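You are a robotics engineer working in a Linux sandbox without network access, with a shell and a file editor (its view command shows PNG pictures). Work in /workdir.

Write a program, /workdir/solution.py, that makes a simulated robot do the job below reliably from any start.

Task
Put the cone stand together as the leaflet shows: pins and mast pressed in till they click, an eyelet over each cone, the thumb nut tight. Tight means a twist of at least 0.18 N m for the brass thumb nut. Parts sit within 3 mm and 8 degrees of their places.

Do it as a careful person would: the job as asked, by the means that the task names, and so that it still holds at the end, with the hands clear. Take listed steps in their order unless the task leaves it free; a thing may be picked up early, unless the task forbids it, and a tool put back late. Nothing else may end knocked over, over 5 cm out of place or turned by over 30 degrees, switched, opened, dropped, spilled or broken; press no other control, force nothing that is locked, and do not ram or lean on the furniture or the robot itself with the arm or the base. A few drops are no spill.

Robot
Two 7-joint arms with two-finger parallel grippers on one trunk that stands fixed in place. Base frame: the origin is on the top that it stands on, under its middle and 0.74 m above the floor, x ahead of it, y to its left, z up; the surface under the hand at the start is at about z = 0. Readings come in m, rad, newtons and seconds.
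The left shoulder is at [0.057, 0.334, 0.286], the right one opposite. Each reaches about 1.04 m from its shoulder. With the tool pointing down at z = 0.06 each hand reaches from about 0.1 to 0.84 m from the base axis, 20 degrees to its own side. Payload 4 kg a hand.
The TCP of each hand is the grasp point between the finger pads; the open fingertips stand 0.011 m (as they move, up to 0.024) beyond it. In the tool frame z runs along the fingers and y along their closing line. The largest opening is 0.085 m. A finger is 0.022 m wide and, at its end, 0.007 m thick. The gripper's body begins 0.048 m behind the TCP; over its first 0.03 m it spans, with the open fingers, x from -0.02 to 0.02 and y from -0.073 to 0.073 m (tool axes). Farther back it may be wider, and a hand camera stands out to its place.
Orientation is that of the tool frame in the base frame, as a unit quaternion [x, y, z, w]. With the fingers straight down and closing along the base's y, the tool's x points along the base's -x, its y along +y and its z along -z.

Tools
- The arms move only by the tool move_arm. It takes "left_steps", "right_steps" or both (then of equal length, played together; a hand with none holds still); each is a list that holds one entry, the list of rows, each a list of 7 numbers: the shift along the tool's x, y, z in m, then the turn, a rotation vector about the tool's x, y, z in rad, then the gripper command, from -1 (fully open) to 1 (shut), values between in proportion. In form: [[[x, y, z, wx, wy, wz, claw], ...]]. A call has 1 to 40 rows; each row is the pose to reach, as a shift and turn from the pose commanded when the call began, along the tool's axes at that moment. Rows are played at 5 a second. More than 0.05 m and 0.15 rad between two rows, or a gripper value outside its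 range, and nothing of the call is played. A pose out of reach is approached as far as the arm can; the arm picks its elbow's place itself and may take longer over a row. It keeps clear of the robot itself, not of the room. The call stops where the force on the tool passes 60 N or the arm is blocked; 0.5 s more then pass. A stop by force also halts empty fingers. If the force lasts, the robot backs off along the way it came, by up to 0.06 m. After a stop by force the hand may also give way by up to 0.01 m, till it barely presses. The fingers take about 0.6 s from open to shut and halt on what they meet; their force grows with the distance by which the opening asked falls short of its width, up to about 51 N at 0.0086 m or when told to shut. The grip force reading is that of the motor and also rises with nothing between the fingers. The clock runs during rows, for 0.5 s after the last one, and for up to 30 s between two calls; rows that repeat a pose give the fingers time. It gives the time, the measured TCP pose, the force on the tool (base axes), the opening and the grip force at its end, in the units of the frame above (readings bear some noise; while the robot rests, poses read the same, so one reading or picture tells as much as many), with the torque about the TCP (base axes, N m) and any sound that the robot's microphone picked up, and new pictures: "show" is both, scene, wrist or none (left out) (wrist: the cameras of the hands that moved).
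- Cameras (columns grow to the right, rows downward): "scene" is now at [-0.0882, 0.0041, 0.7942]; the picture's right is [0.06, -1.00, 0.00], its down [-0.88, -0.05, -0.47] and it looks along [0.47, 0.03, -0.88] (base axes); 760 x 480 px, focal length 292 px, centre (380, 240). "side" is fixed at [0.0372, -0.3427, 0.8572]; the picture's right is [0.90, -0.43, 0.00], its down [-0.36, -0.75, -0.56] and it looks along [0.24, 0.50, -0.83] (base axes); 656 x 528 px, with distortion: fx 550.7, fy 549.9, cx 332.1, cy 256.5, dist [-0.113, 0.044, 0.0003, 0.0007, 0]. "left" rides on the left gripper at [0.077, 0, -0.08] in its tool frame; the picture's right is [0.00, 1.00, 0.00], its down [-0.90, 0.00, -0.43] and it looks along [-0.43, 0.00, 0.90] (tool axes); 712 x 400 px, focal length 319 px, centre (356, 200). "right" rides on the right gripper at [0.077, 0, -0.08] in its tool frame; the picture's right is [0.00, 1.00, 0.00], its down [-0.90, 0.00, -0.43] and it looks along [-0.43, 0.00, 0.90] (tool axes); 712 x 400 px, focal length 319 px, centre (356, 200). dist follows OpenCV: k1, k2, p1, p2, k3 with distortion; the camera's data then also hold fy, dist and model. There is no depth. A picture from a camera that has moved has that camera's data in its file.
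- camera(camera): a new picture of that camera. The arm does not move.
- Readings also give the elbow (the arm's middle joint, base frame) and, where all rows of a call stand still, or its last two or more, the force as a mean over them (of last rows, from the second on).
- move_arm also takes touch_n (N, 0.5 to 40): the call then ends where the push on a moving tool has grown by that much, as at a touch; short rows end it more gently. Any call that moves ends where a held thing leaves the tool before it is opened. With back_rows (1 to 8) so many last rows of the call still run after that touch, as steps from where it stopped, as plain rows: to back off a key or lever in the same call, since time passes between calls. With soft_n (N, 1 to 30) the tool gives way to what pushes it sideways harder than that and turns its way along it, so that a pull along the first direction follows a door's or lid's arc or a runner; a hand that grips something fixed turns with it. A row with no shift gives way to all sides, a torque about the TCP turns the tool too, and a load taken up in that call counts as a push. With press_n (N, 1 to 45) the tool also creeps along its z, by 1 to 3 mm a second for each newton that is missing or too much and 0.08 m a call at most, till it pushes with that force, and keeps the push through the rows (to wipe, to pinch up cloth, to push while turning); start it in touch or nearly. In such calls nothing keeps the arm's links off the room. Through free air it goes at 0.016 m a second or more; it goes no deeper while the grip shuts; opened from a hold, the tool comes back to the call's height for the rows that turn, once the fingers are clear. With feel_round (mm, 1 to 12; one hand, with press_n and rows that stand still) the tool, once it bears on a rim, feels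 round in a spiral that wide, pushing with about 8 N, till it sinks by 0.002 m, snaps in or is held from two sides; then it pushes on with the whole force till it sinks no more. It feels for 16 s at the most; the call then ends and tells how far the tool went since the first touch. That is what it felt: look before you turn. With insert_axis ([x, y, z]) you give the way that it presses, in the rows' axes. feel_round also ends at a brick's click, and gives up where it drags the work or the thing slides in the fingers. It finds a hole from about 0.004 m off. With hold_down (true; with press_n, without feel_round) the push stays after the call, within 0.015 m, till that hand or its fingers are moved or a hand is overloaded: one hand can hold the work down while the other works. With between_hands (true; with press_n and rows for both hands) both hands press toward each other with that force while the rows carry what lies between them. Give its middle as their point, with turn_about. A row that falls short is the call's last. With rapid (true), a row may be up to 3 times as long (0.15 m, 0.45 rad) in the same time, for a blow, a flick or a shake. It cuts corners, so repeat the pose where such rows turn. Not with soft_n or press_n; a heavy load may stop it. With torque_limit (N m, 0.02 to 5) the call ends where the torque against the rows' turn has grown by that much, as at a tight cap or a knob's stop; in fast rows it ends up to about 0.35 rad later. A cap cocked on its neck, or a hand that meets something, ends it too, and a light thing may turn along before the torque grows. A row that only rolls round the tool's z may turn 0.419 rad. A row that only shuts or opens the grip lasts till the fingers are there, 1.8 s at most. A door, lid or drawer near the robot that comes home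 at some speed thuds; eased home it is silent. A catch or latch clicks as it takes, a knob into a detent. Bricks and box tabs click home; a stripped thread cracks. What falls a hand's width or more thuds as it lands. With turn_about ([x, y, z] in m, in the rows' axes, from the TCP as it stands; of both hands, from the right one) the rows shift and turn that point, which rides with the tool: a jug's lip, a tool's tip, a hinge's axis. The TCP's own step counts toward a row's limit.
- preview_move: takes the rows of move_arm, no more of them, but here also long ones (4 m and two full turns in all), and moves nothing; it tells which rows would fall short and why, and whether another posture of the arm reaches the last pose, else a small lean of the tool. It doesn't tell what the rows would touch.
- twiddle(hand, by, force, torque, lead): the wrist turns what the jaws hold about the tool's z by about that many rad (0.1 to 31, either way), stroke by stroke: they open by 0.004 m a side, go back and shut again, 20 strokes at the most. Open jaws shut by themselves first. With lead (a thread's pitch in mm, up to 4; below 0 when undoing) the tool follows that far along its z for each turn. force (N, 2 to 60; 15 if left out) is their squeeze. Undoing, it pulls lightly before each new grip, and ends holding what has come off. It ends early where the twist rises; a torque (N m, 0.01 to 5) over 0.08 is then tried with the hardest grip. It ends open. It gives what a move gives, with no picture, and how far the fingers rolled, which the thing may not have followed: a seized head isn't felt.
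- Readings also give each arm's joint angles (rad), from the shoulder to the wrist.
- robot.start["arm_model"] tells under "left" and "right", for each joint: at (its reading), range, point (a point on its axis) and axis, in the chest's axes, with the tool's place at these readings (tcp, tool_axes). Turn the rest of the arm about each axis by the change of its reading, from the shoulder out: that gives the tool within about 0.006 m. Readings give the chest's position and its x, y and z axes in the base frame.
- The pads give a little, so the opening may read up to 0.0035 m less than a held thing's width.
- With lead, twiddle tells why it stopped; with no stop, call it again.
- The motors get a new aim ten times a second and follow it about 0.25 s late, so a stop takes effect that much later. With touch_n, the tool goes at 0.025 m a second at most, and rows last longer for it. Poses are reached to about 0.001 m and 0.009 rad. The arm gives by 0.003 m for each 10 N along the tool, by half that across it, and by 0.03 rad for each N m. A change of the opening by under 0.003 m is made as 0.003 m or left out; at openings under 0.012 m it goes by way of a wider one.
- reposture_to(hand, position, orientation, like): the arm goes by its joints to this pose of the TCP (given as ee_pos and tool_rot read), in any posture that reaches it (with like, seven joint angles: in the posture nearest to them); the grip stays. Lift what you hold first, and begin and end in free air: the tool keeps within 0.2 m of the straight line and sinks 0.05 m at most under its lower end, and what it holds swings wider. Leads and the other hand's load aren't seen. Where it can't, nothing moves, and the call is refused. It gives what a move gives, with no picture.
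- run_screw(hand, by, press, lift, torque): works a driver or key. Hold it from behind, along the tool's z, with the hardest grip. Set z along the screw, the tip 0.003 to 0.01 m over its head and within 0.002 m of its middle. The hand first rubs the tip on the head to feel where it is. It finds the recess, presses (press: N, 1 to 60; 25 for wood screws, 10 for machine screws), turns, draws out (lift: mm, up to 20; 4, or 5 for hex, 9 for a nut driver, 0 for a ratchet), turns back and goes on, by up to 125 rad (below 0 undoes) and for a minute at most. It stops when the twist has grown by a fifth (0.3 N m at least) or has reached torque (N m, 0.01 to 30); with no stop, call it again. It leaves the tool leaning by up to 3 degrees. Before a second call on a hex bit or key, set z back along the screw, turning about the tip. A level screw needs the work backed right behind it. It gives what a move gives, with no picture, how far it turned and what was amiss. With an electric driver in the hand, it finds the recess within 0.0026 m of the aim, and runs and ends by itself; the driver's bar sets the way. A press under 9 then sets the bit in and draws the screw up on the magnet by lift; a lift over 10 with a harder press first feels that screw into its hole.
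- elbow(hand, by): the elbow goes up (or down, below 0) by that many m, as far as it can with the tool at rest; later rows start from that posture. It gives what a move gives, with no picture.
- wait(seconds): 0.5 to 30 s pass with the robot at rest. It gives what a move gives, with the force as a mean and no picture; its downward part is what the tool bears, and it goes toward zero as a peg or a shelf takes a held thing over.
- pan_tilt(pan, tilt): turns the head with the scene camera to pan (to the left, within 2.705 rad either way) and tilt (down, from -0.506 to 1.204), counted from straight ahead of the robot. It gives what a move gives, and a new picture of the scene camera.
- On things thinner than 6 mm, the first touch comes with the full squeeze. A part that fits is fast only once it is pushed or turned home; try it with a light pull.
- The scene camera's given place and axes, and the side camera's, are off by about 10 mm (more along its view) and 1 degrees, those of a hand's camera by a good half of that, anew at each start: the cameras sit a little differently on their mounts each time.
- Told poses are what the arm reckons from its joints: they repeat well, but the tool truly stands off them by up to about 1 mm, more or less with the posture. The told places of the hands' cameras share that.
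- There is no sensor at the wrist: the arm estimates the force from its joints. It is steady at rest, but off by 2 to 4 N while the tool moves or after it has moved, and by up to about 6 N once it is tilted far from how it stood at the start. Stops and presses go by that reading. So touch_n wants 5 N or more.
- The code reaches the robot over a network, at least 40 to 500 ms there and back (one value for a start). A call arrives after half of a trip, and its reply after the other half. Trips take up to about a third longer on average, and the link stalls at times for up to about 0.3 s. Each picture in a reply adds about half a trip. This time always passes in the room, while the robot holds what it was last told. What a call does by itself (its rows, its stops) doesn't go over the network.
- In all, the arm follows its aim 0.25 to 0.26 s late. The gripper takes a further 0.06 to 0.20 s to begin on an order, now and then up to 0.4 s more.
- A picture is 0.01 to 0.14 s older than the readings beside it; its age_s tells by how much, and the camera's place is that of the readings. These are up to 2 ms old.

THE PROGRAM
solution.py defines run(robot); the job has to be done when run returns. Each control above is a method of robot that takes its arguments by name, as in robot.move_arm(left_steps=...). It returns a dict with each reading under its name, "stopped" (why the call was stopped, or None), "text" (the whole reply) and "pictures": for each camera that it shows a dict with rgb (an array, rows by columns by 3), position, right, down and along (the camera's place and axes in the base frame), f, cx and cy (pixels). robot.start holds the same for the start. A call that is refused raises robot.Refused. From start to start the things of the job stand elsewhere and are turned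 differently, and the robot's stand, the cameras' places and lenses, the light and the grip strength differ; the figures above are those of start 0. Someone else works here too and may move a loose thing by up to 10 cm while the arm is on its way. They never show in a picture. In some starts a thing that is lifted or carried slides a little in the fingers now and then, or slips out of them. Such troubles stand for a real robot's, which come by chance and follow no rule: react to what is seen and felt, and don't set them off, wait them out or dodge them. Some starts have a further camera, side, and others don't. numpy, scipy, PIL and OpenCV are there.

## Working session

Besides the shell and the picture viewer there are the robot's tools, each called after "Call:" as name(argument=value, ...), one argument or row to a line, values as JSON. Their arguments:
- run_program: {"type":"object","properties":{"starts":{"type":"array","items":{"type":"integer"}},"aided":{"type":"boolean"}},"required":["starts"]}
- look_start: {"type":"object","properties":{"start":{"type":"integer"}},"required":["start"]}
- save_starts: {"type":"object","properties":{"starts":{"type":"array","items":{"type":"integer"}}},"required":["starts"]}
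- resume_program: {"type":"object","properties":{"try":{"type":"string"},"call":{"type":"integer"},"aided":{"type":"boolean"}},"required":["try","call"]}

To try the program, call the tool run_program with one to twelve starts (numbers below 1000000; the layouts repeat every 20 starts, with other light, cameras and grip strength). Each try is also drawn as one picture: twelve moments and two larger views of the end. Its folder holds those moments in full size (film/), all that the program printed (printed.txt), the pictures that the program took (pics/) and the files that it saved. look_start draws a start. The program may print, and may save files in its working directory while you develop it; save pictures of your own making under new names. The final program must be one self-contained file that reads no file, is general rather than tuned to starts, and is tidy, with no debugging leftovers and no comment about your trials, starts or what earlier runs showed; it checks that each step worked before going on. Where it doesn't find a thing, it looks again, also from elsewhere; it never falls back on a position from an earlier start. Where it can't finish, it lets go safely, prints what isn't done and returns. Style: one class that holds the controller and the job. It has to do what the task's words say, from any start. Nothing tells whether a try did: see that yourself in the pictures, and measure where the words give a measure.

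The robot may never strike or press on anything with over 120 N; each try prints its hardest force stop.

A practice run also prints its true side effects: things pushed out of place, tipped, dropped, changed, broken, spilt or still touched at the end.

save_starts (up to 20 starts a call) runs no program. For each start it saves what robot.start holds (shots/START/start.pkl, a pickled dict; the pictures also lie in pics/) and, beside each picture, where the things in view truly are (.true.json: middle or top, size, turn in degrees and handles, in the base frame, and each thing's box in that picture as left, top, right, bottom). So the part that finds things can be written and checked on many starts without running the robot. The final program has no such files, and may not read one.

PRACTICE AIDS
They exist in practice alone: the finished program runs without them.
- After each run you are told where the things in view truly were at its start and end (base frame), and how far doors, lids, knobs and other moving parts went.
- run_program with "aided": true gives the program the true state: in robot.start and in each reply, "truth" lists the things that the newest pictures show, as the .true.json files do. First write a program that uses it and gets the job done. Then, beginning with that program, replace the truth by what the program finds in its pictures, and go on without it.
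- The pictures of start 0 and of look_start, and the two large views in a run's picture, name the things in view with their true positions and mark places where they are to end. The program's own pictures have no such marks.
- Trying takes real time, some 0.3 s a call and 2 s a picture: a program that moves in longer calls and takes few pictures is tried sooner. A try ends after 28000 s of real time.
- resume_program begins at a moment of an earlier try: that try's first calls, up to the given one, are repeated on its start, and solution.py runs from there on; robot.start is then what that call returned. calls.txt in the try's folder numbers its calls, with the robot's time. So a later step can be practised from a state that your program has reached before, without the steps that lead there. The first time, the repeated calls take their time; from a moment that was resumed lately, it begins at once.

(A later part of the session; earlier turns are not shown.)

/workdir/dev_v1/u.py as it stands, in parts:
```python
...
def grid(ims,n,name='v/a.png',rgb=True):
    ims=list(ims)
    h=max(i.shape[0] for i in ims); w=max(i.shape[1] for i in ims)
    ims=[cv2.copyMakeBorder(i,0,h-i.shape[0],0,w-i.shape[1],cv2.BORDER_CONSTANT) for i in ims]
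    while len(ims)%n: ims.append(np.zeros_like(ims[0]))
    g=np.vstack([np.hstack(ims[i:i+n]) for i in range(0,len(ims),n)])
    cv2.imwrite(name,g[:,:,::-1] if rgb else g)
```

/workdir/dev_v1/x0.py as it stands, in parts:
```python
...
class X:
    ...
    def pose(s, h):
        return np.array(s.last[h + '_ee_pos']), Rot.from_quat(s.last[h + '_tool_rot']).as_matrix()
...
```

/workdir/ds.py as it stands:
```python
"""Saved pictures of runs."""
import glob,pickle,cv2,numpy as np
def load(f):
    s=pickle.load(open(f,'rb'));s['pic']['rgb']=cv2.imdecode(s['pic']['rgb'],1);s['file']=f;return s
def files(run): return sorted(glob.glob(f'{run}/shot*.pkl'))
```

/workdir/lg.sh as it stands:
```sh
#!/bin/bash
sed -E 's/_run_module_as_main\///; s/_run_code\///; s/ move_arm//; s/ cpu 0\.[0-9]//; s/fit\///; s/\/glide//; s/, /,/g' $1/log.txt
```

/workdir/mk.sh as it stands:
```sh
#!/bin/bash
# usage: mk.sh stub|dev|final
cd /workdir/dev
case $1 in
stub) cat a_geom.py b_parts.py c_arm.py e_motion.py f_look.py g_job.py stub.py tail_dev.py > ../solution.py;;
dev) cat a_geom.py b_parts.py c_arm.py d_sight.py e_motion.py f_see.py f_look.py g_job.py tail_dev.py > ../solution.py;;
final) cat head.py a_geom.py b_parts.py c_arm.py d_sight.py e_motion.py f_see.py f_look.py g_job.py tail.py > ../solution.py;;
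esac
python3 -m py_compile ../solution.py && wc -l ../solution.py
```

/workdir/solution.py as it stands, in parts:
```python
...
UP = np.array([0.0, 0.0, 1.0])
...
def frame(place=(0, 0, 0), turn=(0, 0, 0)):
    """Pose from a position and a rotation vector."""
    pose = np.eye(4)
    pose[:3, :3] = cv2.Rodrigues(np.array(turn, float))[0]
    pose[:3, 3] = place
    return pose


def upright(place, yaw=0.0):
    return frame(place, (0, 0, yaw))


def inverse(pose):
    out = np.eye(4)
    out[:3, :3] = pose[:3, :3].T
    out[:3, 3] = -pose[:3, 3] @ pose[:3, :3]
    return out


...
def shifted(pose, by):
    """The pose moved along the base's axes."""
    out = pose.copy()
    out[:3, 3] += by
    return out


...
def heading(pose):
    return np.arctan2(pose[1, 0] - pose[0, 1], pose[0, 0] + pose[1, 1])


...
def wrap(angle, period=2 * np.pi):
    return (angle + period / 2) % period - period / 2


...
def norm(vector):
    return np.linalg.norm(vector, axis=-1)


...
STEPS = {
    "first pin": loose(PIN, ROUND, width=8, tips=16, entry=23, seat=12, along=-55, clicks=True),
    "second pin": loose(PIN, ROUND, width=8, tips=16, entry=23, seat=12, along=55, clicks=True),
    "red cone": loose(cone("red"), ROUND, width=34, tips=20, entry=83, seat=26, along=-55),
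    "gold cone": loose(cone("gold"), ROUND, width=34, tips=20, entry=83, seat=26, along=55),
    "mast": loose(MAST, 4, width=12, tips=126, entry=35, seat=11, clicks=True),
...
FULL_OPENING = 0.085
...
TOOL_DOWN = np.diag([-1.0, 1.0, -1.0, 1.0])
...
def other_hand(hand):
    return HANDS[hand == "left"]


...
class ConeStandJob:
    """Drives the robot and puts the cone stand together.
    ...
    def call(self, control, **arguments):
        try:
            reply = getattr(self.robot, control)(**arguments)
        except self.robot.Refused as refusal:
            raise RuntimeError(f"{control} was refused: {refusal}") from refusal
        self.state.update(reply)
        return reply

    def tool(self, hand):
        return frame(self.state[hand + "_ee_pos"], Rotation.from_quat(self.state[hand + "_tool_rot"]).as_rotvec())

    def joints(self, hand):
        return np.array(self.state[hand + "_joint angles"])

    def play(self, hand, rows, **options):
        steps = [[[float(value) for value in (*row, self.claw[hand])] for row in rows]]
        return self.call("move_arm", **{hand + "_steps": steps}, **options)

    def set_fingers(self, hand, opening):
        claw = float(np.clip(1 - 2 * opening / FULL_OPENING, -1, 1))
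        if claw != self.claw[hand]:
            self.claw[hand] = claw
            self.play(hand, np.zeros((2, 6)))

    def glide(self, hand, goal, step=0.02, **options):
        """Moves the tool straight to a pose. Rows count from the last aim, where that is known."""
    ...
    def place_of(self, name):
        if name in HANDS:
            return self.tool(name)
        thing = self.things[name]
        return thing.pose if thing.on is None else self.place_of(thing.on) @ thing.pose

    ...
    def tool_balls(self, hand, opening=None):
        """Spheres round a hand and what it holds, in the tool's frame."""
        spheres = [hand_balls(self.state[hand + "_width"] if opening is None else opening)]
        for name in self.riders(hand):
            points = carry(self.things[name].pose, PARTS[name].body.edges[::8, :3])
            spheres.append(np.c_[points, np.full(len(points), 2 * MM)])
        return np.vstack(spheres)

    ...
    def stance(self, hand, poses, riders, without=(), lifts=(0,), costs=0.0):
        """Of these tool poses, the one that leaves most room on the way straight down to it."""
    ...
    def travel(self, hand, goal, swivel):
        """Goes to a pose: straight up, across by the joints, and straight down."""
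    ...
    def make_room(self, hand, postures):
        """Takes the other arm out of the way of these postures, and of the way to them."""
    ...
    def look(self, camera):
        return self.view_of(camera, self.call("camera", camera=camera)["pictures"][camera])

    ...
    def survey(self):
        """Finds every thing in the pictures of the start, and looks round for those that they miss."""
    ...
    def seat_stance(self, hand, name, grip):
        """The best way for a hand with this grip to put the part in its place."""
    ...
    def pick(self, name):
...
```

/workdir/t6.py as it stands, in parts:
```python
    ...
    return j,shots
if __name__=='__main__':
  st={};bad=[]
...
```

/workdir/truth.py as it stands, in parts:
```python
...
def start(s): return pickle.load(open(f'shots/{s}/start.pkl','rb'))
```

View /workdir/v/a.png

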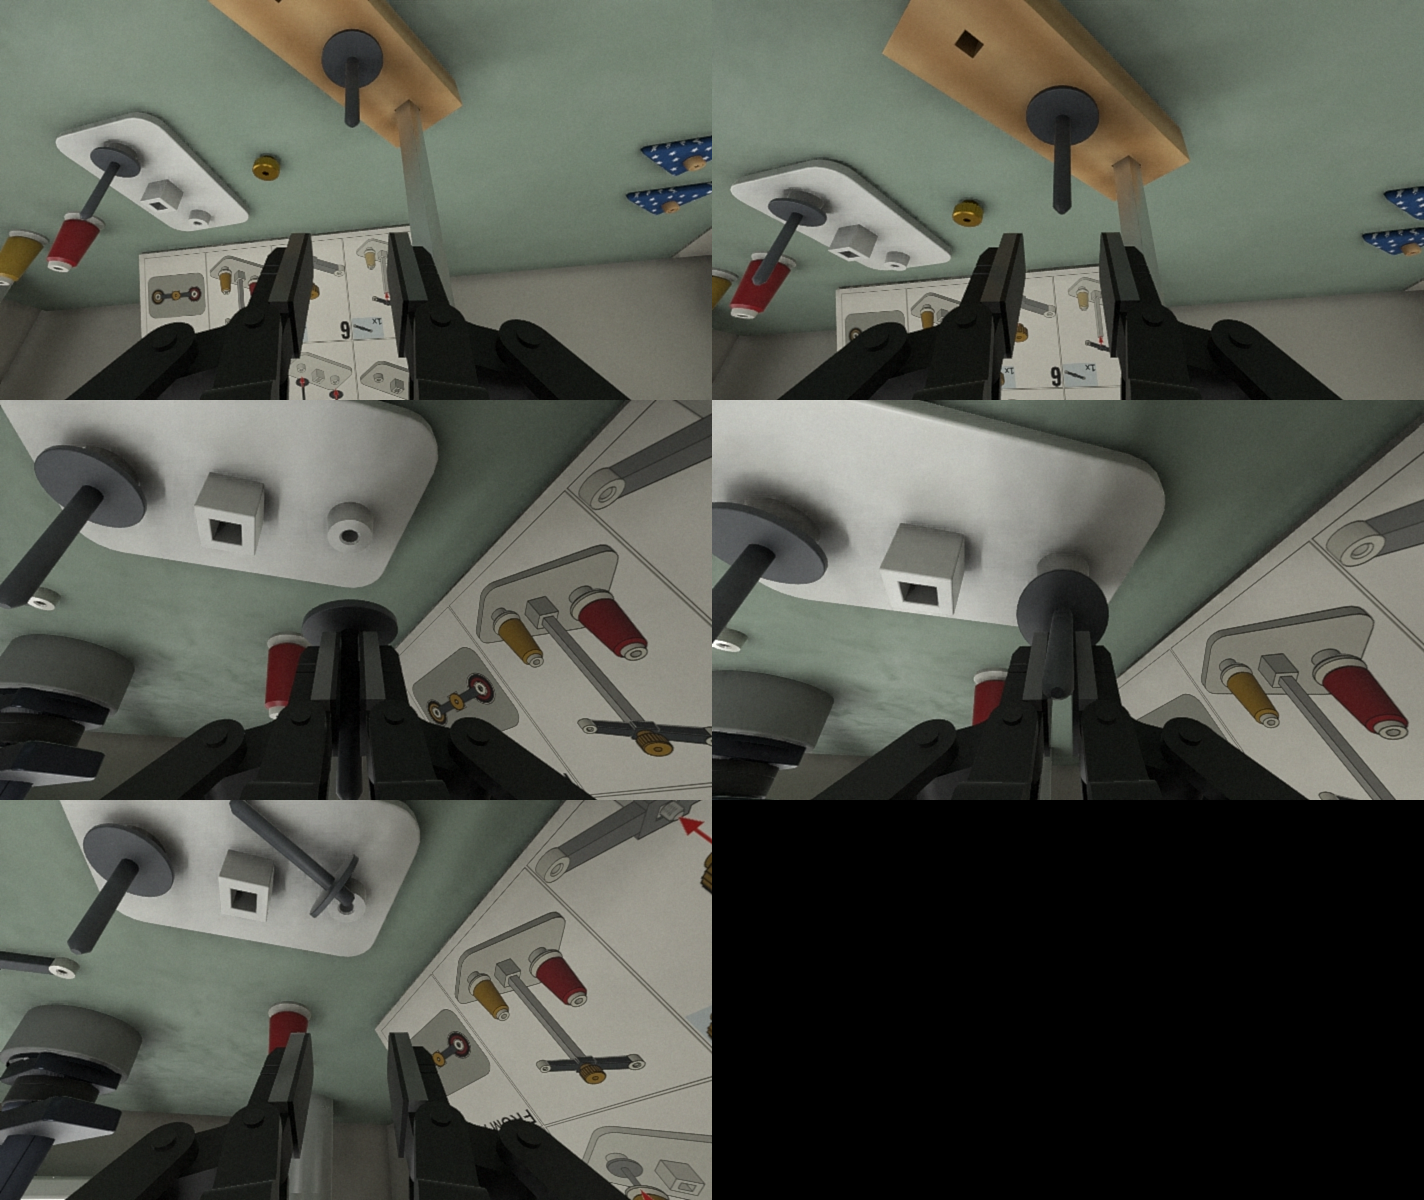

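```bash
cd /workdir && cat > a2.py <<'E'
import sys,re
from ds import *
KEY={'pin':'pin','red':'red thread','gold':'gold thread','nut':'nut','bar':'guide bar','mast':'mast'}
for run,key in [(a.split(':')[0],a.split(':')[1]) for a in sys.argv[1:]]:
    print(run,key);last=None
    for f in files(run):
        s=pickle.load(open(f,'rb'))
        ts=[(t['centre'],t['yaw'],t['tilt']) for t in s['truth'] or [] if KEY[key] in t['name']]
        if ts!=last and ts: print('  ',f[-7:-4],s['call'],s['camera'],s['tag'][-30:],ts);last=ts
E
python3 a2.py runs/011_start19:nut runs/011_start5:nut runs/011_start17:pin runs/011_start13:red runs/011_start7:gold; grep -h "the held" runs/0*/log.txt | cut -c1-200; cat runs/011_start19/printed.txt
```

```text
runs/011_start19 nut
   001 3 right pick/calibrate/look [([0.538, -0.252, 0.009], -169.0, 0)]
   040 181 scene pick/find/lookouts/look [([0.577, -0.233, 0.009], 49.0, 180)]
runs/011_start5 nut
   001 1 scene survey/find/lookouts/look [([0.488, -0.55, 0.009], -137.0, 0)]
   045 179 scene pick/find/lookouts/look [([0.489, -0.549, 0.009], -140.0, 0)]
   048 192 scene pick/find/lookouts/look [([0.479, -0.517, 0.009], -125.0, 0)]
   051 204 right line_up/look [([0.312, -0.354, 0.246], 10.0, 0)]
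   052 206 right line_up/look [([0.313, -0.355, 0.212], 10.0, 0)]
   053 224 right confirm/look [([0.313, -0.356, 0.199], 7.0, 0)]
runs/011_start17 pin
   001 3 left pick/calibrate/look [([0.391, 0.239, 0.057], 11.0, 0), ([0.401, 0.185, 0.057], 11.0, 0)]
   007 25 scene pick/find/lookouts/look [([0.139, -0.058, 0.031], 117.0, 34), ([0.401, 0.185, 0.057], 10.0, 0)]
runs/011_start13 red
   001 3 left pick/calibrate/look [([0.45, -0.242, 0.033], -52.0, 0)]
   017 72 scene pick/find/lookouts/look [([0.449, -0.242, 0.033], -52.0, 0)]
   020 84 left line_up/look [([0.338, 0.064, 0.156], 42.0, 0)]
   021 86 left line_up/look [([0.337, 0.064, 0.123], 42.0, 0)]
   022 94 left confirm/look [([0.338, 0.063, 0.059], 42.0, 0)]
   042 203 left confirm/look [([0.338, 0.064, 0.059], 41.0, 0)]
runs/011_start7 gold
   001 3 left pick/calibrate/look [([0.141, -0.164, 0.033], -56.0, 0)]
   022 113 scene pick/find/lookouts/look [([0.226, -0.094, 0.033], -112.0, 0)]
   026 130 left line_up/look [([0.327, 0.036, 0.135], 177.0, 1)]
   027 132 left line_up/look [([0.326, 0.037, 0.123], 177.0, 0)]
   028 141 left confirm/look [([0.326, 0.037, 0.056], 177.0, 0)]
174 t 339 cpu 0.2 line_up/travel reposture_to r  [0.3961, -0.2502, 0.1951] w 0.0 F [0.1, 1.0, -0.2] Mz 0.05 dq 0.90 q [0.246, 0.225, 0.017, 2.0, -0.002, 0.911, 0.129] heard: thud | stopped (right hand
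69 t 167 cpu 0.0 pick/glide move_arm l  [0.4486, -0.242, 0.0991] w 0.0149 F [-0.2, -0.6, -1.3] Mz 0.08  stopped in row 7 (left hand): the held thing left the tool; the commanded pose is now the measur
22 t 75 cpu 0.0 line_up/travel/take_posture reposture_to l  [0.2289, 0.0003, 0.2042] w 0.0 F [-0.5, 3.5, 1.0] Mz -0.14 dq 0.01 q [1.08, 0.265, -0.01, 1.906, -0.002, 0.967, -2.299] heard: thud | stoppe
178 t 346 cpu 0.3 line_up/travel/reach/glide move_arm r  [0.5378, -0.2514, 0.1852] w 0.0 F [1.3, 2.8, 1.9] Mz -0.08  heard: thud | stopped in row 6 (right hand): the held thing left the tool; the comm
176 t 337 cpu 0.0 pick/glide move_arm r  [0.4884, -0.5491, 0.0859] w 0.0 F [-0.6, -0.6, -0.6] Mz -0.14  stopped in row 7 (right hand): the held thing left the tool; the commanded pose is now the measu
189 t 357 cpu 0.2 line_up/travel/take_posture reposture_to r  [0.4774, -0.5134, 0.1318] w 0.0 F [-0.6, -0.7, 0.5] Mz -0.11 dq 1.68 q [-0.403, 0.539, 0.019, 1.744, -0.01, 0.855, -0.019] stopped (right 
110 t 260 cpu 0.2 line_up/travel/take_posture reposture_to l  [0.2268, -0.0887, 0.119] w 0.0 F [-0.3, -1.5, 0.6] Mz -0.12 dq 1.65 q [0.984, 0.581, -0.309, 1.763, 0.237, 0.834, 0.958] stops so far: 1, 
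thumb nut: the thumb nut slipped out of the fingers. call 178
thumb nut: the thumb nut is never where it was seen. call 221
thumb nut: the thumb nut is never where it was seen. call 268
thumb nut: the thumb nut is never where it was seen. call 311
FAILED the thumb nut is never where it was seen t 560.4 call 311
```

```bash
cd /workdir && ./lg.sh runs/011_start19 | cut -c1-200 | sed -n '178,240p'
```

```text
172 shot 38 right pick/close_in/look
173 t 338 pick/close_in/reach r  [0.5376,-0.2516,0.0652] w 0.0511 F [0.9,-0.1,1.3] Mz -0.02  
174 shot 39 right pick/close_in/look
175 t 341 pick/lower r {'touch_n': 10} [0.5376,-0.2515,0.0303] w 0.0511 F [0.8,2.0,0.3] Mz 0.04  
176 t 342 pick/set_fingers r  [0.5376,-0.2515,0.0304] w 0.0252 F [0.9,2.1,0.5] Mz 0.04  
177 t 344 pick r  [0.5373,-0.2517,0.0858] w 0.0252 F [2.0,2.6,-0.1] Mz -0.11  
178 t 346 line_up/travel/reach r  [0.5378,-0.2514,0.1852] w 0.0 F [1.3,2.8,1.9] Mz -0.08  heard: thud | stopped in row 6 (right hand): the held thing left the tool; the commanded pose is now the measu
179 t 348 back_off/set_fingers r  [0.5376,-0.2514,0.185] w 0.0301 F [1.4,2.3,1.5] Mz -0.11  
180 t 349 back_off r  [0.5377,-0.2512,0.2352] w 0.0301 F [1.3,2.2,0.4] Mz -0.12  
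181 shot 40 scene pick/find/lookouts/look
182 t 352 cpu 1.4 pick/close_in/set_fingers r  [0.5376,-0.2512,0.235] w 0.0508 F [1.3,2.2,0.5] Mz -0.13  
183 t 354 pick/close_in/travel/take_posture reposture_to r  [0.5651,-0.2319,0.1526] w 0.0508 F [-0.2,1.8,1.0] Mz 0.07 dq 0.04 q [0.065,0.62,0.038,1.543,-0.325,0.995,-1.419] 
184 shot 41 right pick/close_in/look
185 shot 42 scene pick/find/lookouts/look
186 t 357 find/lookouts/travel/reach r  [0.5652,-0.2317,0.1829] w 0.0508 F [2.5,0.5,0.7] Mz -0.02  
187 t 360 pick/find/lookouts/travel/take_posture reposture_to r  [0.5659,-0.225,0.2799] w 0.0508 F [1.4,2.5,2.3] Mz -0.08 dq 0.04 q [0.223,0.517,0.037,1.253,-0.016,1.372,-2.283] 
188 shot 43 right pick/find/lookouts/look
189 t 363 cpu 1.5 pick/close_in/travel/take_posture reposture_to r  [0.5739,-0.2383,0.2529] w 0.0508 F [0.6,1.5,0.5] Mz -0.03 dq 0.01 q [0.056,0.452,0.009,1.482,-0.243,1.089,-2.037] 
190 t 365 pick/close_in/travel/reach r  [0.5739,-0.2385,0.1521] w 0.0508 F [1.2,2.2,-0.1] Mz -0.11  
191 shot 44 right pick/close_in/look
192 shot 45 scene pick/find/lookouts/look
193 t 367 find/lookouts/travel/reach r  [0.5733,-0.2383,0.2526] w 0.0508 F [1.4,2.2,1.9] Mz -0.08  
194 t 370 pick/find/lookouts/travel/take_posture reposture_to r  [0.5767,-0.2334,0.2796] w 0.0508 F [1.1,0.9,0.6] Mz -0.05 dq 0.05 q [0.209,0.536,0.052,1.22,-0.03,1.381,-2.775] 
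195 shot 46 right pick/find/lookouts/look
196 t 375 cpu 1.4 pick/close_in/travel/take_posture reposture_to r  [0.5729,-0.2385,0.2525] w 0.0508 F [2.8,2.0,0.1] Mz -0.05 dq 0.01 q [0.052,0.449,0.002,1.487,-0.237,1.082,-2.047] 
197 t 377 pick/close_in/travel/reach r  [0.5727,-0.2381,0.1525] w 0.0508 F [1.3,0.9,1.0] Mz -0.07  
198 shot 47 right pick/close_in/look
199 shot 48 scene pick/find/lookouts/look
200 t 380 find/lookouts/travel/reach r  [0.5728,-0.2384,0.2525] w 0.0508 F [1.6,2.1,0.3] Mz -0.14  
201 t 382 pick/find/lookouts/travel/take_posture reposture_to r  [0.5758,-0.2327,0.2799] w 0.0508 F [0.4,2.8,-0.6] Mz 0.04 dq 0.04 q [0.206,0.536,0.038,1.22,-0.021,1.384,-2.784] 
202 shot 49 right pick/find/lookouts/look
203 t 387 cpu 1.3 pick/close_in/travel/take_posture reposture_to r  [0.573,-0.2382,0.2526] w 0.0508 F [2.0,1.8,-0.8] Mz 0.05 dq 0.00 q [0.049,0.449,0.0,1.489,-0.239,1.08,-2.047] 
204 t 389 pick/close_in/travel/reach r  [0.5728,-0.2377,0.1521] w 0.0508 F [2.2,1.6,0.7] Mz -0.02  
205 shot 50 right pick/close_in/look
206 t 391 pick/close_in/reach r  [0.5718,-0.2415,0.0668] w 0.0508 F [2.5,2.2,0.9] Mz 0.02  
207 shot 51 right pick/close_in/look
208 shot 52 scene pick/find/lookouts/look
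209 t 394 find/lookouts/travel/reach r  [0.5718,-0.242,0.1671] w 0.0508 F [2.4,1.2,0.5] Mz -0.02  
210 t 396 pick/find/lookouts/travel/take_posture reposture_to r  [0.5744,-0.2355,0.2797] w 0.0508 F [1.0,1.4,-0.1] Mz -0.12 dq 0.06 q [0.209,0.532,0.056,1.227,-0.03,1.384,-2.25] 
211 shot 53 right pick/find/lookouts/look
212 t 400 cpu 1.8 pick/close_in/travel/take_posture reposture_to r  [0.5735,-0.2381,0.1823] w 0.0508 F [0.6,1.2,0.9] Mz -0.08 dq 0.01 q [0.061,0.522,0.014,1.614,-0.279,0.887,-1.984] 
213 t 401 pick/close_in/travel/reach r  [0.5731,-0.2383,0.152] w 0.0508 F [1.4,2.2,1.2] Mz 0.01  
214 shot 54 right pick/close_in/look
215 shot 55 scene pick/find/lookouts/look
216 t 404 find/lookouts/travel/reach r  [0.573,-0.2386,0.2522] w 0.0508 F [1.3,-0.4,1.2] Mz 0.0  
217 t 407 pick/find/lookouts/travel/take_posture reposture_to r  [0.5765,-0.2336,0.2794] w 0.0508 F [0.6,2.5,3.4] Mz -0.05 dq 0.05 q [0.213,0.536,0.054,1.222,-0.028,1.381,-2.782] 
218 shot 56 right pick/find/lookouts/look
219 t 411 cpu 1.4 pick/close_in/travel/take_posture reposture_to r  [0.5736,-0.238,0.2527] w 0.0508 F [2.0,2.1,1.7] Mz -0.06 dq 0.01 q [0.061,0.445,0.012,1.494,-0.241,1.073,-2.046] 
220 t 413 pick/close_in/travel/reach r  [0.5726,-0.2381,0.1521] w 0.0508 F [1.5,0.4,0.2] Mz 0.08  
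221 shot 57 right pick/close_in/look
222 t 415 back_off r  [0.5726,-0.2384,0.2025] w 0.0508 F [1.8,1.4,0.4] Mz 0.0  
223 shot 58 scene pick/find/lookouts/look
224 t 417 find/lookouts/travel/reach r  [0.5727,-0.2383,0.2325] w 0.0508 F [1.0,2.2,-0.6] Mz -0.09  
225 t 420 pick/find/lookouts/travel/take_posture reposture_to r  [0.5761,-0.2328,0.2801] w 0.0508 F [0.0,1.7,0.8] Mz -0.01 dq 0.04 q [0.206,0.534,0.042,1.222,-0.024,1.381,-2.784] 
226 shot 59 right pick/find/lookouts/look
227 t 424 cpu 1.4 pick/close_in/travel/take_posture reposture_to r  [0.5725,-0.2381,0.2519] w 0.0508 F [1.1,2.9,2.7] Mz -0.1 dq 0.01 q [0.061,0.445,0.012,1.494,-0.244,1.075,-2.046] 
228 t 426 pick/close_in/travel/reach r  [0.5728,-0.2383,0.1523] w 0.0508 F [0.5,0.9,0.7] Mz -0.02  
229 shot 60 right pick/close_in/look
230 t 428 pick/close_in/reach r  [0.5712,-0.2413,0.0668] w 0.0508 F [1.1,1.7,2.2] Mz -0.04  
231 shot 61 right pick/close_in/look
232 shot 62 scene pick/find/lookouts/look
233 t 431 find/lookouts/travel/reach r  [0.571,-0.2413,0.1666] w 0.0508 F [0.6,2.2,0.5] Mz -0.05  
234 t 433 pick/find/lookouts/travel/take_posture reposture_to r  [0.5746,-0.2357,0.2805] w 0.0508 F [0.9,3.8,1.3] Mz -0.05 dq 0.06 q [0.211,0.529,0.058,1.23,-0.03,1.379,-2.255] 
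```

```bash
cd /workdir && cp -r dev dev_v2 && cat > dev/x_drop.py <<'E'


KEY = {"first pin": "spool pin", "second pin": "spool pin", "red cone": "red thread", "gold cone": "gold thread", "mast": "square mast", "guide bar": "guide bar", "thumb nut": "thumb nut"}


def collect(self):
    rng = np.random.default_rng(int(abs(self.robot.start["right_ee_pos"][1]) * 1e5))
    self.survey()
    for name in STEPS:
        try:
            hand = self.pick(name)
            part = STEPS[name]
            plan = self.seat_stance(hand, name, inverse(self.things[name].pose))
            self.make_room(hand, plan.joints[[0, -1]])
            here = self.tool(hand)
            f = rng.choice([0.2, 0.5, 0.7, 0.9, 1.0])
            xy = here[:2, 3] * (1 - f) + f * plan.pose[:2, 3] + rng.normal(0, 0.015, 2)
            foot = self.place_of(name)[2, 3]
            z = here[2, 3] - foot + rng.uniform(0.11, 0.2)
            poses = np.array([upright((*xy, z), yaw) @ TOOL_DOWN @ frame(turn=(0, 0.35 * ("cone" in name), 0)) for yaw in np.arange(12) * np.pi / 6])
            p = self.stance(hand, poses, self.tool_balls(hand), costs=rng.uniform(0, 1, 12))
            if p.cost < np.inf:
                self.travel(hand, p.pose, p.swivel)
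            way = rng.normal(0, 1, 2); way = 0.012 * way / norm(way)
            self.aims.pop(hand, None)
            self.things[name] = Rec(on=None, pose=self.place_of(name), lost=True, seen_by=hand)
            self.claw[hand] = -1.0
            self.play(hand, np.arange(1, 5)[:, None] * [*way, 0, 0, 0.03, 0])
        except RuntimeError as e:
            print(name, e)
            hand = self.busy
        self.set_fingers(hand, FULL_OPENING)
        self.robot.now = name
        self.glide(hand, shifted(self.tool(hand), 0.05 * UP))
        self.call("wait", seconds=2)
        self.look(hand)
        self.look("scene")
        ts = [t for t in self.state["truth"] if KEY[name] in t["name"]]
        ts.sort(key=lambda t: norm(np.array(t["centre"][:2]) - self.things[name].pose[:2, 3]) + (t["tilt"] == 0) * 0.2)
        if not ts:
            print(name, "not in truth")
            continue
        c = np.array(ts[0]["centre"])
        print(name, "from", self.things[name].pose[:3, 3].round(3), "to", c, "tilt", ts[0]["tilt"], "shot", self.robot.n)
        yaws = []
        for height in (0.26, 0.16, 0.16):
            poses = np.array([upright((*c[:2], h), yaw) @ TOOL_DOWN for h in (height, height + 0.06, height + 0.12) for yaw in np.arange(12) * np.pi / 6])
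            costs = np.array([10 * (p[2, 3] - height) + sum(1.5 * np.clip(1.8 - abs(wrap(heading(p @ TOOL_DOWN) - y)), 0, 2) for y in yaws) for p in poses])
            p = self.stance(hand, poses, self.tool_balls(hand), (other_hand(hand),), costs=costs)
            if p.cost == np.inf:
                continue
            try:
                self.make_room(hand, [p.joints[0]])
                self.travel(hand, p.pose, p.swivel)
            except RuntimeError as e:
                print(e)
                continue
            yaws.append(heading(p.pose @ TOOL_DOWN))
            self.look(hand)


ConeStandJob.run = collect
E
./mk.sh dev && cat dev/x_drop.py >> solution.py && python3 -c "
import pickle,numpy as np
s=pickle.load(open('runs/011_start7/start.pkl','rb'));m=s['arm_model']['left'];print(m['range'],m['at']);print(np.round(m['axis'],2));print(np.round(m['point'],3))"
```

```text
1326 ../solution.py
[[-3.05433, 3.05433], [-2.19911, 2.19911], [-3.05433, 3.05433], [0.03491, 2.53073], [-3.05433, 3.05433], [-2.04204, 2.04204], [-3.05433, 3.05433]] [-0.00367, 0.36774, 0.55571, 1.35734, -0.19234, 1.47009, -2.59269]
[[ 0.    0.   -1.  ]
 [-0.    1.    0.  ]
 [ 0.36  0.    0.93]
 [-0.5   0.85  0.19]
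 [ 0.85  0.52 -0.1 ]
 [-0.52  0.85 -0.  ]
 [ 0.   -0.   -1.  ]]
[[ 0.06   0.33  -0.128]
 [ 0.06   0.335  0.   ]
 [ 0.136  0.342  0.196]
 [ 0.214  0.337  0.392]
 [ 0.394  0.44   0.369]
 [ 0.484  0.494  0.359]
 [ 0.485  0.494  0.191]]
```

Call:
run_program(
  starts=[0,3,8,12,14,16],
  aided=true,
)

```text
start 0: the program ran to its end; ended at 455 s after 187 calls; force stops 0; side effects: none; picture: runs/012_start0/film.png
truly, at the start (base frame, m): cone stand base middle [0.24, 0.018, 0.018], turned -131.0 degrees; red thread cone middle [0.245, 0.225, 0.033], turned -58.0 degrees; gold thread cone middle [0.421, -0.011, 0.033], turned 49.0 degrees; thread guide bar middle [0.203, -0.183, 0.005], turned -88.0 degrees; spool pin middle [0.334, 0.151, 0.057], turned 66.0 degrees; spool pin middle [0.384, 0.128, 0.057], turned 66.0 degrees; square mast middle [0.434, 0.106, 0.101], turned -114.0 degrees; brass thumb nut middle [0.317, -0.04, 0.009], turned -104.0 degrees; cone stand leaflet middle [0.467, -0.156, 0.133], turned -135.0 degrees; red small triangle patch middle [0.571, 0.414, 0.01], turned -135.0 degrees; parts block middle [0.384, 0.128, 0.016], turned -24.0 degrees; yellow large triangle patch middle [0.665, 0.395, 0.01], turned -138.0 degrees; blue large triangle patch middle [0.704, 0.314, 0.01], turned -133.0 degrees; red small triangle patch middle [0.631, 0.474, 0.01], turned -135.0 degrees; blue large triangle patch middle [0.775, 0.272, 0.01], turned -133.0 degrees; red small triangle patch middle [0.691, 0.534, 0.01], turned -135.0 degrees
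truly, at the end (base frame, m): cone stand base middle [0.24, 0.018, 0.018], turned -131.0 degrees; red thread cone middle [0.198, 0.142, 0.017], turned 44.0 degrees; gold thread cone middle [0.378, 0.026, 0.033], turned 42.0 degrees; thread guide bar middle [0.215, -0.151, 0.005], turned -52.0 degrees; spool pin middle [0.327, 0.024, 0.017], turned -68.0 degrees; spool pin middle [0.328, 0.066, 0.018], turned -27.0 degrees; square mast middle [0.323, -0.076, 0.006], turned -92.0 degrees; brass thumb nut middle [0.266, -0.083, 0.009], turned -61.0 degrees; cone stand leaflet middle [0.468, -0.158, 0.133], turned -135.0 degrees; parts block middle [0.384, 0.127, 0.016], turned -24.0 degrees
first pin from [0.344 0.115 0.182] to [0.301 0.013 0.017] tilt 94 shot 8
second pin from [0.355 0.119 0.173] to [0.33  0.062 0.018] tilt 117 shot 15
red cone from [0.228 0.081 0.136] to [0.198 0.142 0.017] tilt 97 shot 22
gold cone from [0.386 0.02  0.159] to [0.378 0.026 0.033] tilt 0 shot 29
mast from [0.28  0.002 0.112] to [ 0.33  -0.065  0.006] tilt 90 shot 36
guide bar from [ 0.206 -0.145  0.164] to [ 0.215 -0.151  0.005] tilt 0 shot 47
thumb nut from [0.248 0.002 0.152] to [ 0.266 -0.083  0.009] tilt 180 shot 54

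start 3: the program ran to its end; ended at 446 s after 183 calls; force stops 0; side effects: none; picture: runs/012_start3/film.png
truly, at the start (base frame, m): cone stand base middle [0.296, 0.057, 0.018], turned 159.0 degrees; red thread cone middle [0.383, -0.228, 0.033], turned 2.0 degrees; gold thread cone middle [0.268, -0.126, 0.033], turned 73.0 degrees; thread guide bar middle [0.372, -0.062, 0.005], turned -168.0 degrees; spool pin middle [0.295, 0.246, 0.057], turned 97.0 degrees; spool pin middle [0.349, 0.253, 0.057], turned 97.0 degrees; square mast middle [0.404, 0.26, 0.101], turned -83.0 degrees; brass thumb nut middle [0.318, -0.341, 0.009], turned 83.0 degrees; blue large triangle patch middle [0.506, 0.54, 0.01], turned -88.0 degrees; blue large triangle patch middle [0.426, 0.52, 0.01], turned -88.0 degrees; cone stand leaflet middle [0.576, 0.017, 0.133], turned -86.0 degrees; yellow large triangle patch middle [0.341, 0.55, 0.01], turned -93.0 degrees; parts block middle [0.349, 0.253, 0.016], turned 7.0 degrees; yellow large triangle patch middle [0.426, 0.65, 0.01], turned -93.0 degrees; red small triangle patch middle [0.261, 0.496, 0.01], turned -90.0 degrees; red small triangle patch middle [0.261, 0.581, 0.01], turned -90.0 degrees
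truly, at the end (base frame, m): cone stand base middle [0.296, 0.057, 0.018], turned 159.0 degrees; red thread cone middle [0.179, 0.03, 0.022], turned -52.0 degrees; gold thread cone middle [0.588, -0.218, 0.017], turned 72.0 degrees; thread guide bar middle [0.354, 0.001, 0.016], turned 66.0 degrees; spool pin middle [0.13, 0.072, 0.013], turned 103.0 degrees; spool pin middle [0.256, 0.174, 0.031], turned 60.0 degrees; square mast middle [0.473, 0.266, 0.006], turned 69.0 degrees; brass thumb nut middle [0.278, -0.068, 0.009], turned 175.0 degrees; cone stand leaflet middle [0.576, 0.017, 0.133], turned -86.0 degrees; parts block middle [0.348, 0.253, 0.016], turned 8.0 degrees
first pin from [0.234 0.068 0.123] to [0.13  0.072 0.013] tilt 105 shot 8
second pin from [0.316 0.107 0.179] to [0.256 0.174 0.031] tilt 34 shot 15
red cone from [0.232 0.036 0.199] to [0.179 0.03  0.022] tilt 108 shot 24
gold cone from [ 0.3   -0.056  0.154] to [ 0.588 -0.218  0.017] tilt 97 shot 31
mast from [0.382 0.2   0.199] to [0.473 0.266 0.006] tilt 90 shot 42
guide bar from [ 0.361 -0.002  0.124] to [0.354 0.001 0.016] tilt 0 shot 49
thumb nut from [ 0.278 -0.055  0.136] to [ 0.278 -0.068  0.009] tilt 0 shot 56

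start 8: the program ran to its end; ended at 418 s after 174 calls; force stops 0; side effects: none; picture: runs/012_start8/film.png
truly, at the start (base frame, m): cone stand base middle [0.292, 0.191, 0.018], turned -5.0 degrees; red thread cone middle [0.358, 0.054, 0.033], turned -16.0 degrees; gold thread cone middle [0.258, -0.016, 0.033], turned -1.0 degrees; thread guide bar middle [0.25, -0.112, 0.005], turned -127.0 degrees; spool pin middle [0.226, 0.324, 0.057], turned 127.0 degrees; spool pin middle [0.27, 0.357, 0.057], turned 127.0 degrees; square mast middle [0.314, 0.391, 0.101], turned -53.0 degrees; brass thumb nut middle [0.293, 0.054, 0.009], turned -51.0 degrees; blue large triangle patch middle [0.426, 0.62, 0.01], turned -88.0 degrees; yellow large triangle patch middle [0.34, 0.65, 0.01], turned -93.0 degrees; blue large triangle patch middle [0.505, 0.64, 0.01], turned -88.0 degrees; yellow large triangle patch middle [0.425, 0.75, 0.01], turned -93.0 degrees; red small triangle patch middle [0.26, 0.597, 0.01], turned -90.0 degrees; red small triangle patch middle [0.345, 0.767, 0.01], turned -90.0 degrees; cone stand leaflet middle [0.572, 0.073, 0.133], turned -96.0 degrees; parts block middle [0.27, 0.357, 0.016], turned 37.0 degrees
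truly, at the end (base frame, m): cone stand base middle [0.292, 0.191, 0.018], turned -5.0 degrees; red thread cone middle [0.463, 0.154, 0.017], turned 179.0 degrees; gold thread cone middle [0.41, 0.152, 0.017], turned -71.0 degrees; thread guide bar middle [0.222, 0.146, 0.016], turned -152.0 degrees; spool pin middle [0.086, 0.281, 0.012], turned -51.0 degrees; spool pin middle [0.27, 0.357, 0.057], turned 139.0 degrees; square mast middle [0.399, 0.259, 0.006], turned -120.0 degrees; brass thumb nut middle [0.291, 0.162, 0.02], turned -55.0 degrees; parts block middle [0.27, 0.357, 0.016], turned 38.0 degrees; cone stand leaflet middle [0.572, 0.073, 0.133], turned -96.0 degrees
first pin from [0.213 0.274 0.186] to [0.086 0.281 0.012] tilt 105 shot 8
second pin reposture_to was refused: it found no way there; nothing moved
second pin from [0.01  0.    0.044] to [0.086 0.281 0.012] tilt 105 shot 12
red cone from [0.334 0.092 0.139] to [0.46  0.153 0.017] tilt 97 shot 16
gold cone from [0.324 0.189 0.134] to [0.41  0.152 0.017] tilt 97 shot 23
mast from [0.308 0.3   0.161] to [0.309 0.313 0.093] tilt 0 shot 39
guide bar from [0.241 0.16  0.117] to [0.222 0.146 0.016] tilt 180 shot 46
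thumb nut from [0.292 0.16  0.13 ] to [0.291 0.162 0.02 ] tilt 0 shot 53

start 12: the program ran to its end; ended at 346 s after 167 calls; force stops 0; side effects: none; picture: runs/012_start12/film.png
truly, at the start (base frame, m): cone stand base middle [0.303, 0.014, 0.018], turned 33.0 degrees; red thread cone middle [0.129, -0.054, 0.033], turned 160.0 degrees; gold thread cone middle [0.235, -0.161, 0.033], turned 81.0 degrees; thread guide bar middle [0.353, -0.254, 0.005], turned -166.0 degrees; spool pin middle [0.197, 0.205, 0.057], turned 95.0 degrees; spool pin middle [0.252, 0.21, 0.057], turned 95.0 degrees; square mast middle [0.307, 0.215, 0.101], turned -85.0 degrees; brass thumb nut middle [0.352, -0.127, 0.009], turned 130.0 degrees; cone stand leaflet middle [0.591, 0.029, 0.133], turned -90.0 degrees; blue large triangle patch middle [0.506, 0.54, 0.01], turned -88.0 degrees; blue large triangle patch middle [0.426, 0.52, 0.01], turned -88.0 degrees; yellow large triangle patch middle [0.341, 0.55, 0.01], turned -93.0 degrees; red small triangle patch middle [0.26, 0.497, 0.01], turned -90.0 degrees; parts block middle [0.252, 0.21, 0.016], turned 5.0 degrees
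truly, at the end (base frame, m): cone stand base middle [0.303, 0.014, 0.018], turned 33.0 degrees; red thread cone middle [0.245, -0.105, 0.017], turned 173.0 degrees; gold thread cone middle [0.286, -0.033, 0.044], turned -6.0 degrees; thread guide bar middle [0.307, 0.018, 0.04], turned 175.0 degrees; spool pin middle [0.118, 0.022, 0.013], turned 58.0 degrees; spool pin middle [0.227, 0.05, 0.013], turned -25.0 degrees; square mast middle [0.352, 0.225, 0.006], turned -164.0 degrees; brass thumb nut middle [0.278, -0.005, 0.022], turned 42.0 degrees; parts block middle [0.252, 0.21, 0.016], turned 5.0 degrees; cone stand leaflet middle [0.591, 0.029, 0.133], turned -90.0 degrees; red small triangle patch middle [0.26, 0.497, 0.01], turned -90.0 degrees; yellow large triangle patch middle [0.341, 0.55, 0.01], turned -93.0 degrees; red small triangle patch middle [0.26, 0.582, 0.01], turned -90.0 degrees; blue large triangle patch middle [0.426, 0.52, 0.01], turned -88.0 degrees
first pin from [0.188 0.166 0.127] to [0.118 0.022 0.013] tilt 105 shot 8
second pin from [0.236 0.178 0.148] to [0.227 0.05  0.013] tilt 105 shot 15
red cone from [ 0.253 -0.026  0.115] to [ 0.243 -0.102  0.017] tilt 97 shot 22
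gold cone from [ 0.284 -0.03   0.159] to [ 0.286 -0.032  0.044] tilt 0 shot 29
mast from [0.324 0.11  0.112] to [0.352 0.225 0.006] tilt 90 shot 36
guide bar from [0.305 0.014 0.118] to [0.306 0.014 0.04 ] tilt 0 shot 43
thumb nut from [ 0.3   -0.013  0.167] to [ 0.278 -0.005  0.022] tilt 52 shot 50

start 14: the program ran to its end; ended at 419 s after 175 calls; force stops 0; side effects: none; picture: runs/012_start14/film.png
truly, at the start (base frame, m): cone stand base middle [0.218, -0.082, 0.018], turned -141.0 degrees; red thread cone middle [0.461, -0.055, 0.033], turned -7.0 degrees; gold thread cone middle [0.389, -0.131, 0.033], turned 99.0 degrees; thread guide bar middle [0.239, -0.371, 0.005], turned 81.0 degrees; spool pin middle [0.383, 0.043, 0.057], turned 103.0 degrees; spool pin middle [0.437, 0.056, 0.057], turned 103.0 degrees; square mast middle [0.49, 0.068, 0.101], turned -77.0 degrees; brass thumb nut middle [0.431, -0.254, 0.009], turned 60.0 degrees; cone stand leaflet middle [0.642, -0.165, 0.133], turned -92.0 degrees; parts block middle [0.437, 0.056, 0.016], turned 13.0 degrees; blue large triangle patch middle [0.476, 0.37, 0.01], turned -88.0 degrees; red small triangle patch middle [0.31, 0.347, 0.01], turned -90.0 degrees; yellow large triangle patch middle [0.391, 0.4, 0.01], turned -93.0 degrees; blue large triangle patch middle [0.556, 0.39, 0.01], turned -88.0 degrees; red small triangle patch middle [0.31, 0.432, 0.01], turned -90.0 degrees
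truly, at the end (base frame, m): cone stand base middle [0.218, -0.082, 0.018], turned -141.0 degrees; red thread cone middle [0.001, -0.289, 0.017], turned -61.0 degrees; gold thread cone middle [0.252, -0.15, 0.024], turned -139.0 degrees; thread guide bar middle [0.209, -0.217, 0.011], turned -68.0 degrees; spool pin middle [0.126, -0.003, 0.013], turned 21.0 degrees; spool pin middle [0.22, 0.004, 0.013], turned -40.0 degrees; square mast middle [0.348, 0.011, 0.035], turned 13.0 degrees; brass thumb nut middle [0.257, -0.099, 0.02], turned -13.0 degrees; parts block middle [0.436, 0.055, 0.016], turned 13.0 degrees; red small triangle patch middle [0.31, 0.347, 0.01], turned -90.0 degrees; yellow large triangle patch middle [0.391, 0.4, 0.01], turned -93.0 degrees; red small triangle patch middle [0.31, 0.432, 0.01], turned -90.0 degrees; blue large triangle patch middle [0.476, 0.37, 0.01], turned -88.0 degrees; red small triangle patch middle [0.395, 0.517, 0.01], turned -90.0 degrees; red small triangle patch middle [0.31, 0.517, 0.01], turned -90.0 degrees; yellow large triangle patch middle [0.476, 0.5, 0.01], turned -93.0 degrees
first pin from [ 0.17  -0.109  0.18 ] to [ 0.126 -0.003  0.013] tilt 105 shot 8
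second pin from [ 0.254 -0.045  0.125] to [ 0.303 -0.08   0.042] tilt 34 shot 15
red cone from [ 0.179 -0.086  0.147] to [ 0.001 -0.289  0.017] tilt 97 shot 22
gold cone from [ 0.338 -0.101  0.128] to [ 0.25  -0.15   0.024] tilt 84 shot 27
mast from [ 0.297 -0.047  0.169] to [ 0.3   -0.057  0.104] tilt 0 shot 34
guide bar from [ 0.25  -0.165  0.177] to [ 0.209 -0.217  0.011] tilt 6 shot 45
thumb nut from [ 0.242 -0.106  0.152] to [ 0.257 -0.099  0.02 ] tilt 0 shot 52

start 16: the program ran to its end; ended at 446 s after 170 calls; force stops 0; side effects: none; picture: runs/012_start16/film.png
truly, at the start (base frame, m): cone stand base middle [0.317, 0.082, 0.018], turned -110.0 degrees; red thread cone middle [0.171, -0.088, 0.033], turned -102.0 degrees; gold thread cone middle [0.368, -0.151, 0.033], turned -82.0 degrees; thread guide bar middle [0.207, -0.219, 0.005], turned 30.0 degrees; spool pin middle [0.254, 0.273, 0.057], turned 110.0 degrees; spool pin middle [0.306, 0.291, 0.057], turned 110.0 degrees; square mast middle [0.358, 0.31, 0.101], turned -70.0 degrees; brass thumb nut middle [0.133, 0.084, 0.009], turned 167.0 degrees; cone stand leaflet middle [0.54, 0.11, 0.133], turned -92.0 degrees; blue large triangle patch middle [0.456, 0.59, 0.01], turned -88.0 degrees; blue large triangle patch middle [0.376, 0.57, 0.01], turned -88.0 degrees; parts block middle [0.306, 0.291, 0.016], turned 20.0 degrees
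truly, at the end (base frame, m): cone stand base middle [0.317, 0.082, 0.018], turned -110.0 degrees; red thread cone middle [0.056, -0.052, 0.017], turned -22.0 degrees; gold thread cone middle [0.396, -0.056, 0.017], turned 83.0 degrees; thread guide bar middle [0.295, 0.066, 0.016], turned -56.0 degrees; spool pin middle [0.17, 0.155, 0.013], turned 6.0 degrees; spool pin middle [0.218, -0.033, 0.013], turned -9.0 degrees; square mast middle [0.334, 0.208, 0.093], turned -2.0 degrees; brass thumb nut middle [0.211, 0.116, 0.013], turned 10.0 degrees; parts block middle [0.306, 0.291, 0.016], turned 20.0 degrees; cone stand leaflet middle [0.54, 0.11, 0.133], turned -92.0 degrees
first pin from [0.276 0.14  0.19 ] to [0.254 0.137 0.031] tilt 34 shot 8
second pin from [0.297 0.214 0.198] to [0.212 0.131 0.013] tilt 105 shot 15
red cone from [0.239 0.009 0.156] to [0.172 0.039 0.017] tilt 97 shot 22
gold cone from [ 0.371 -0.011  0.163] to [ 0.396 -0.056  0.017] tilt 97 shot 29
mast from [0.339 0.212 0.192] to [0.334 0.208 0.093] tilt 0 shot 40
guide bar from [0.303 0.061 0.151] to [0.294 0.064 0.016] tilt 0 shot 47
thumb nut from [0.21  0.057 0.154] to [0.211 0.116 0.013] tilt 90 shot 54
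```

```bash
cd /workdir && cat > a3.py <<'E'
import sys,re
from ds import *
from dev.u import grid
def drops(run):
    out=[]
    for l in open(run+'/printed.txt'):
        m=re.match(r'(.*) from .* to \[(.*)\] tilt (\d+) shot (\d+)',l)
        if m: out.append((m[1],np.array(m[2].split(),float),int(m[3]),int(m[4])))
    return out
RUNS=[f'runs/012_start{i}' for i in (0,3,8,12,14,16)]
if __name__=='__main__':
    ims=[]
    for run in RUNS:
        for name,c,tilt,n in drops(run):
            if sys.argv[1] in name:
                for k in map(int,sys.argv[2].split(',')):
                    try: s=load(f'{run}/shot{n+k:03d}.pkl')
                    except: continue
                    im=s['pic']['rgb']; im=cv2.resize(im,None,fx=.85,fy=.85,interpolation=cv2.INTER_AREA)
                    cv2.putText(im,f'{run[-7:]} {n+k} {tilt}',(5,20),0,.6,(255,255,0),2); ims.append(im)
    grid(ims,3)
E
python3 a3.py mast 1,2
```

```text
(no output)
```

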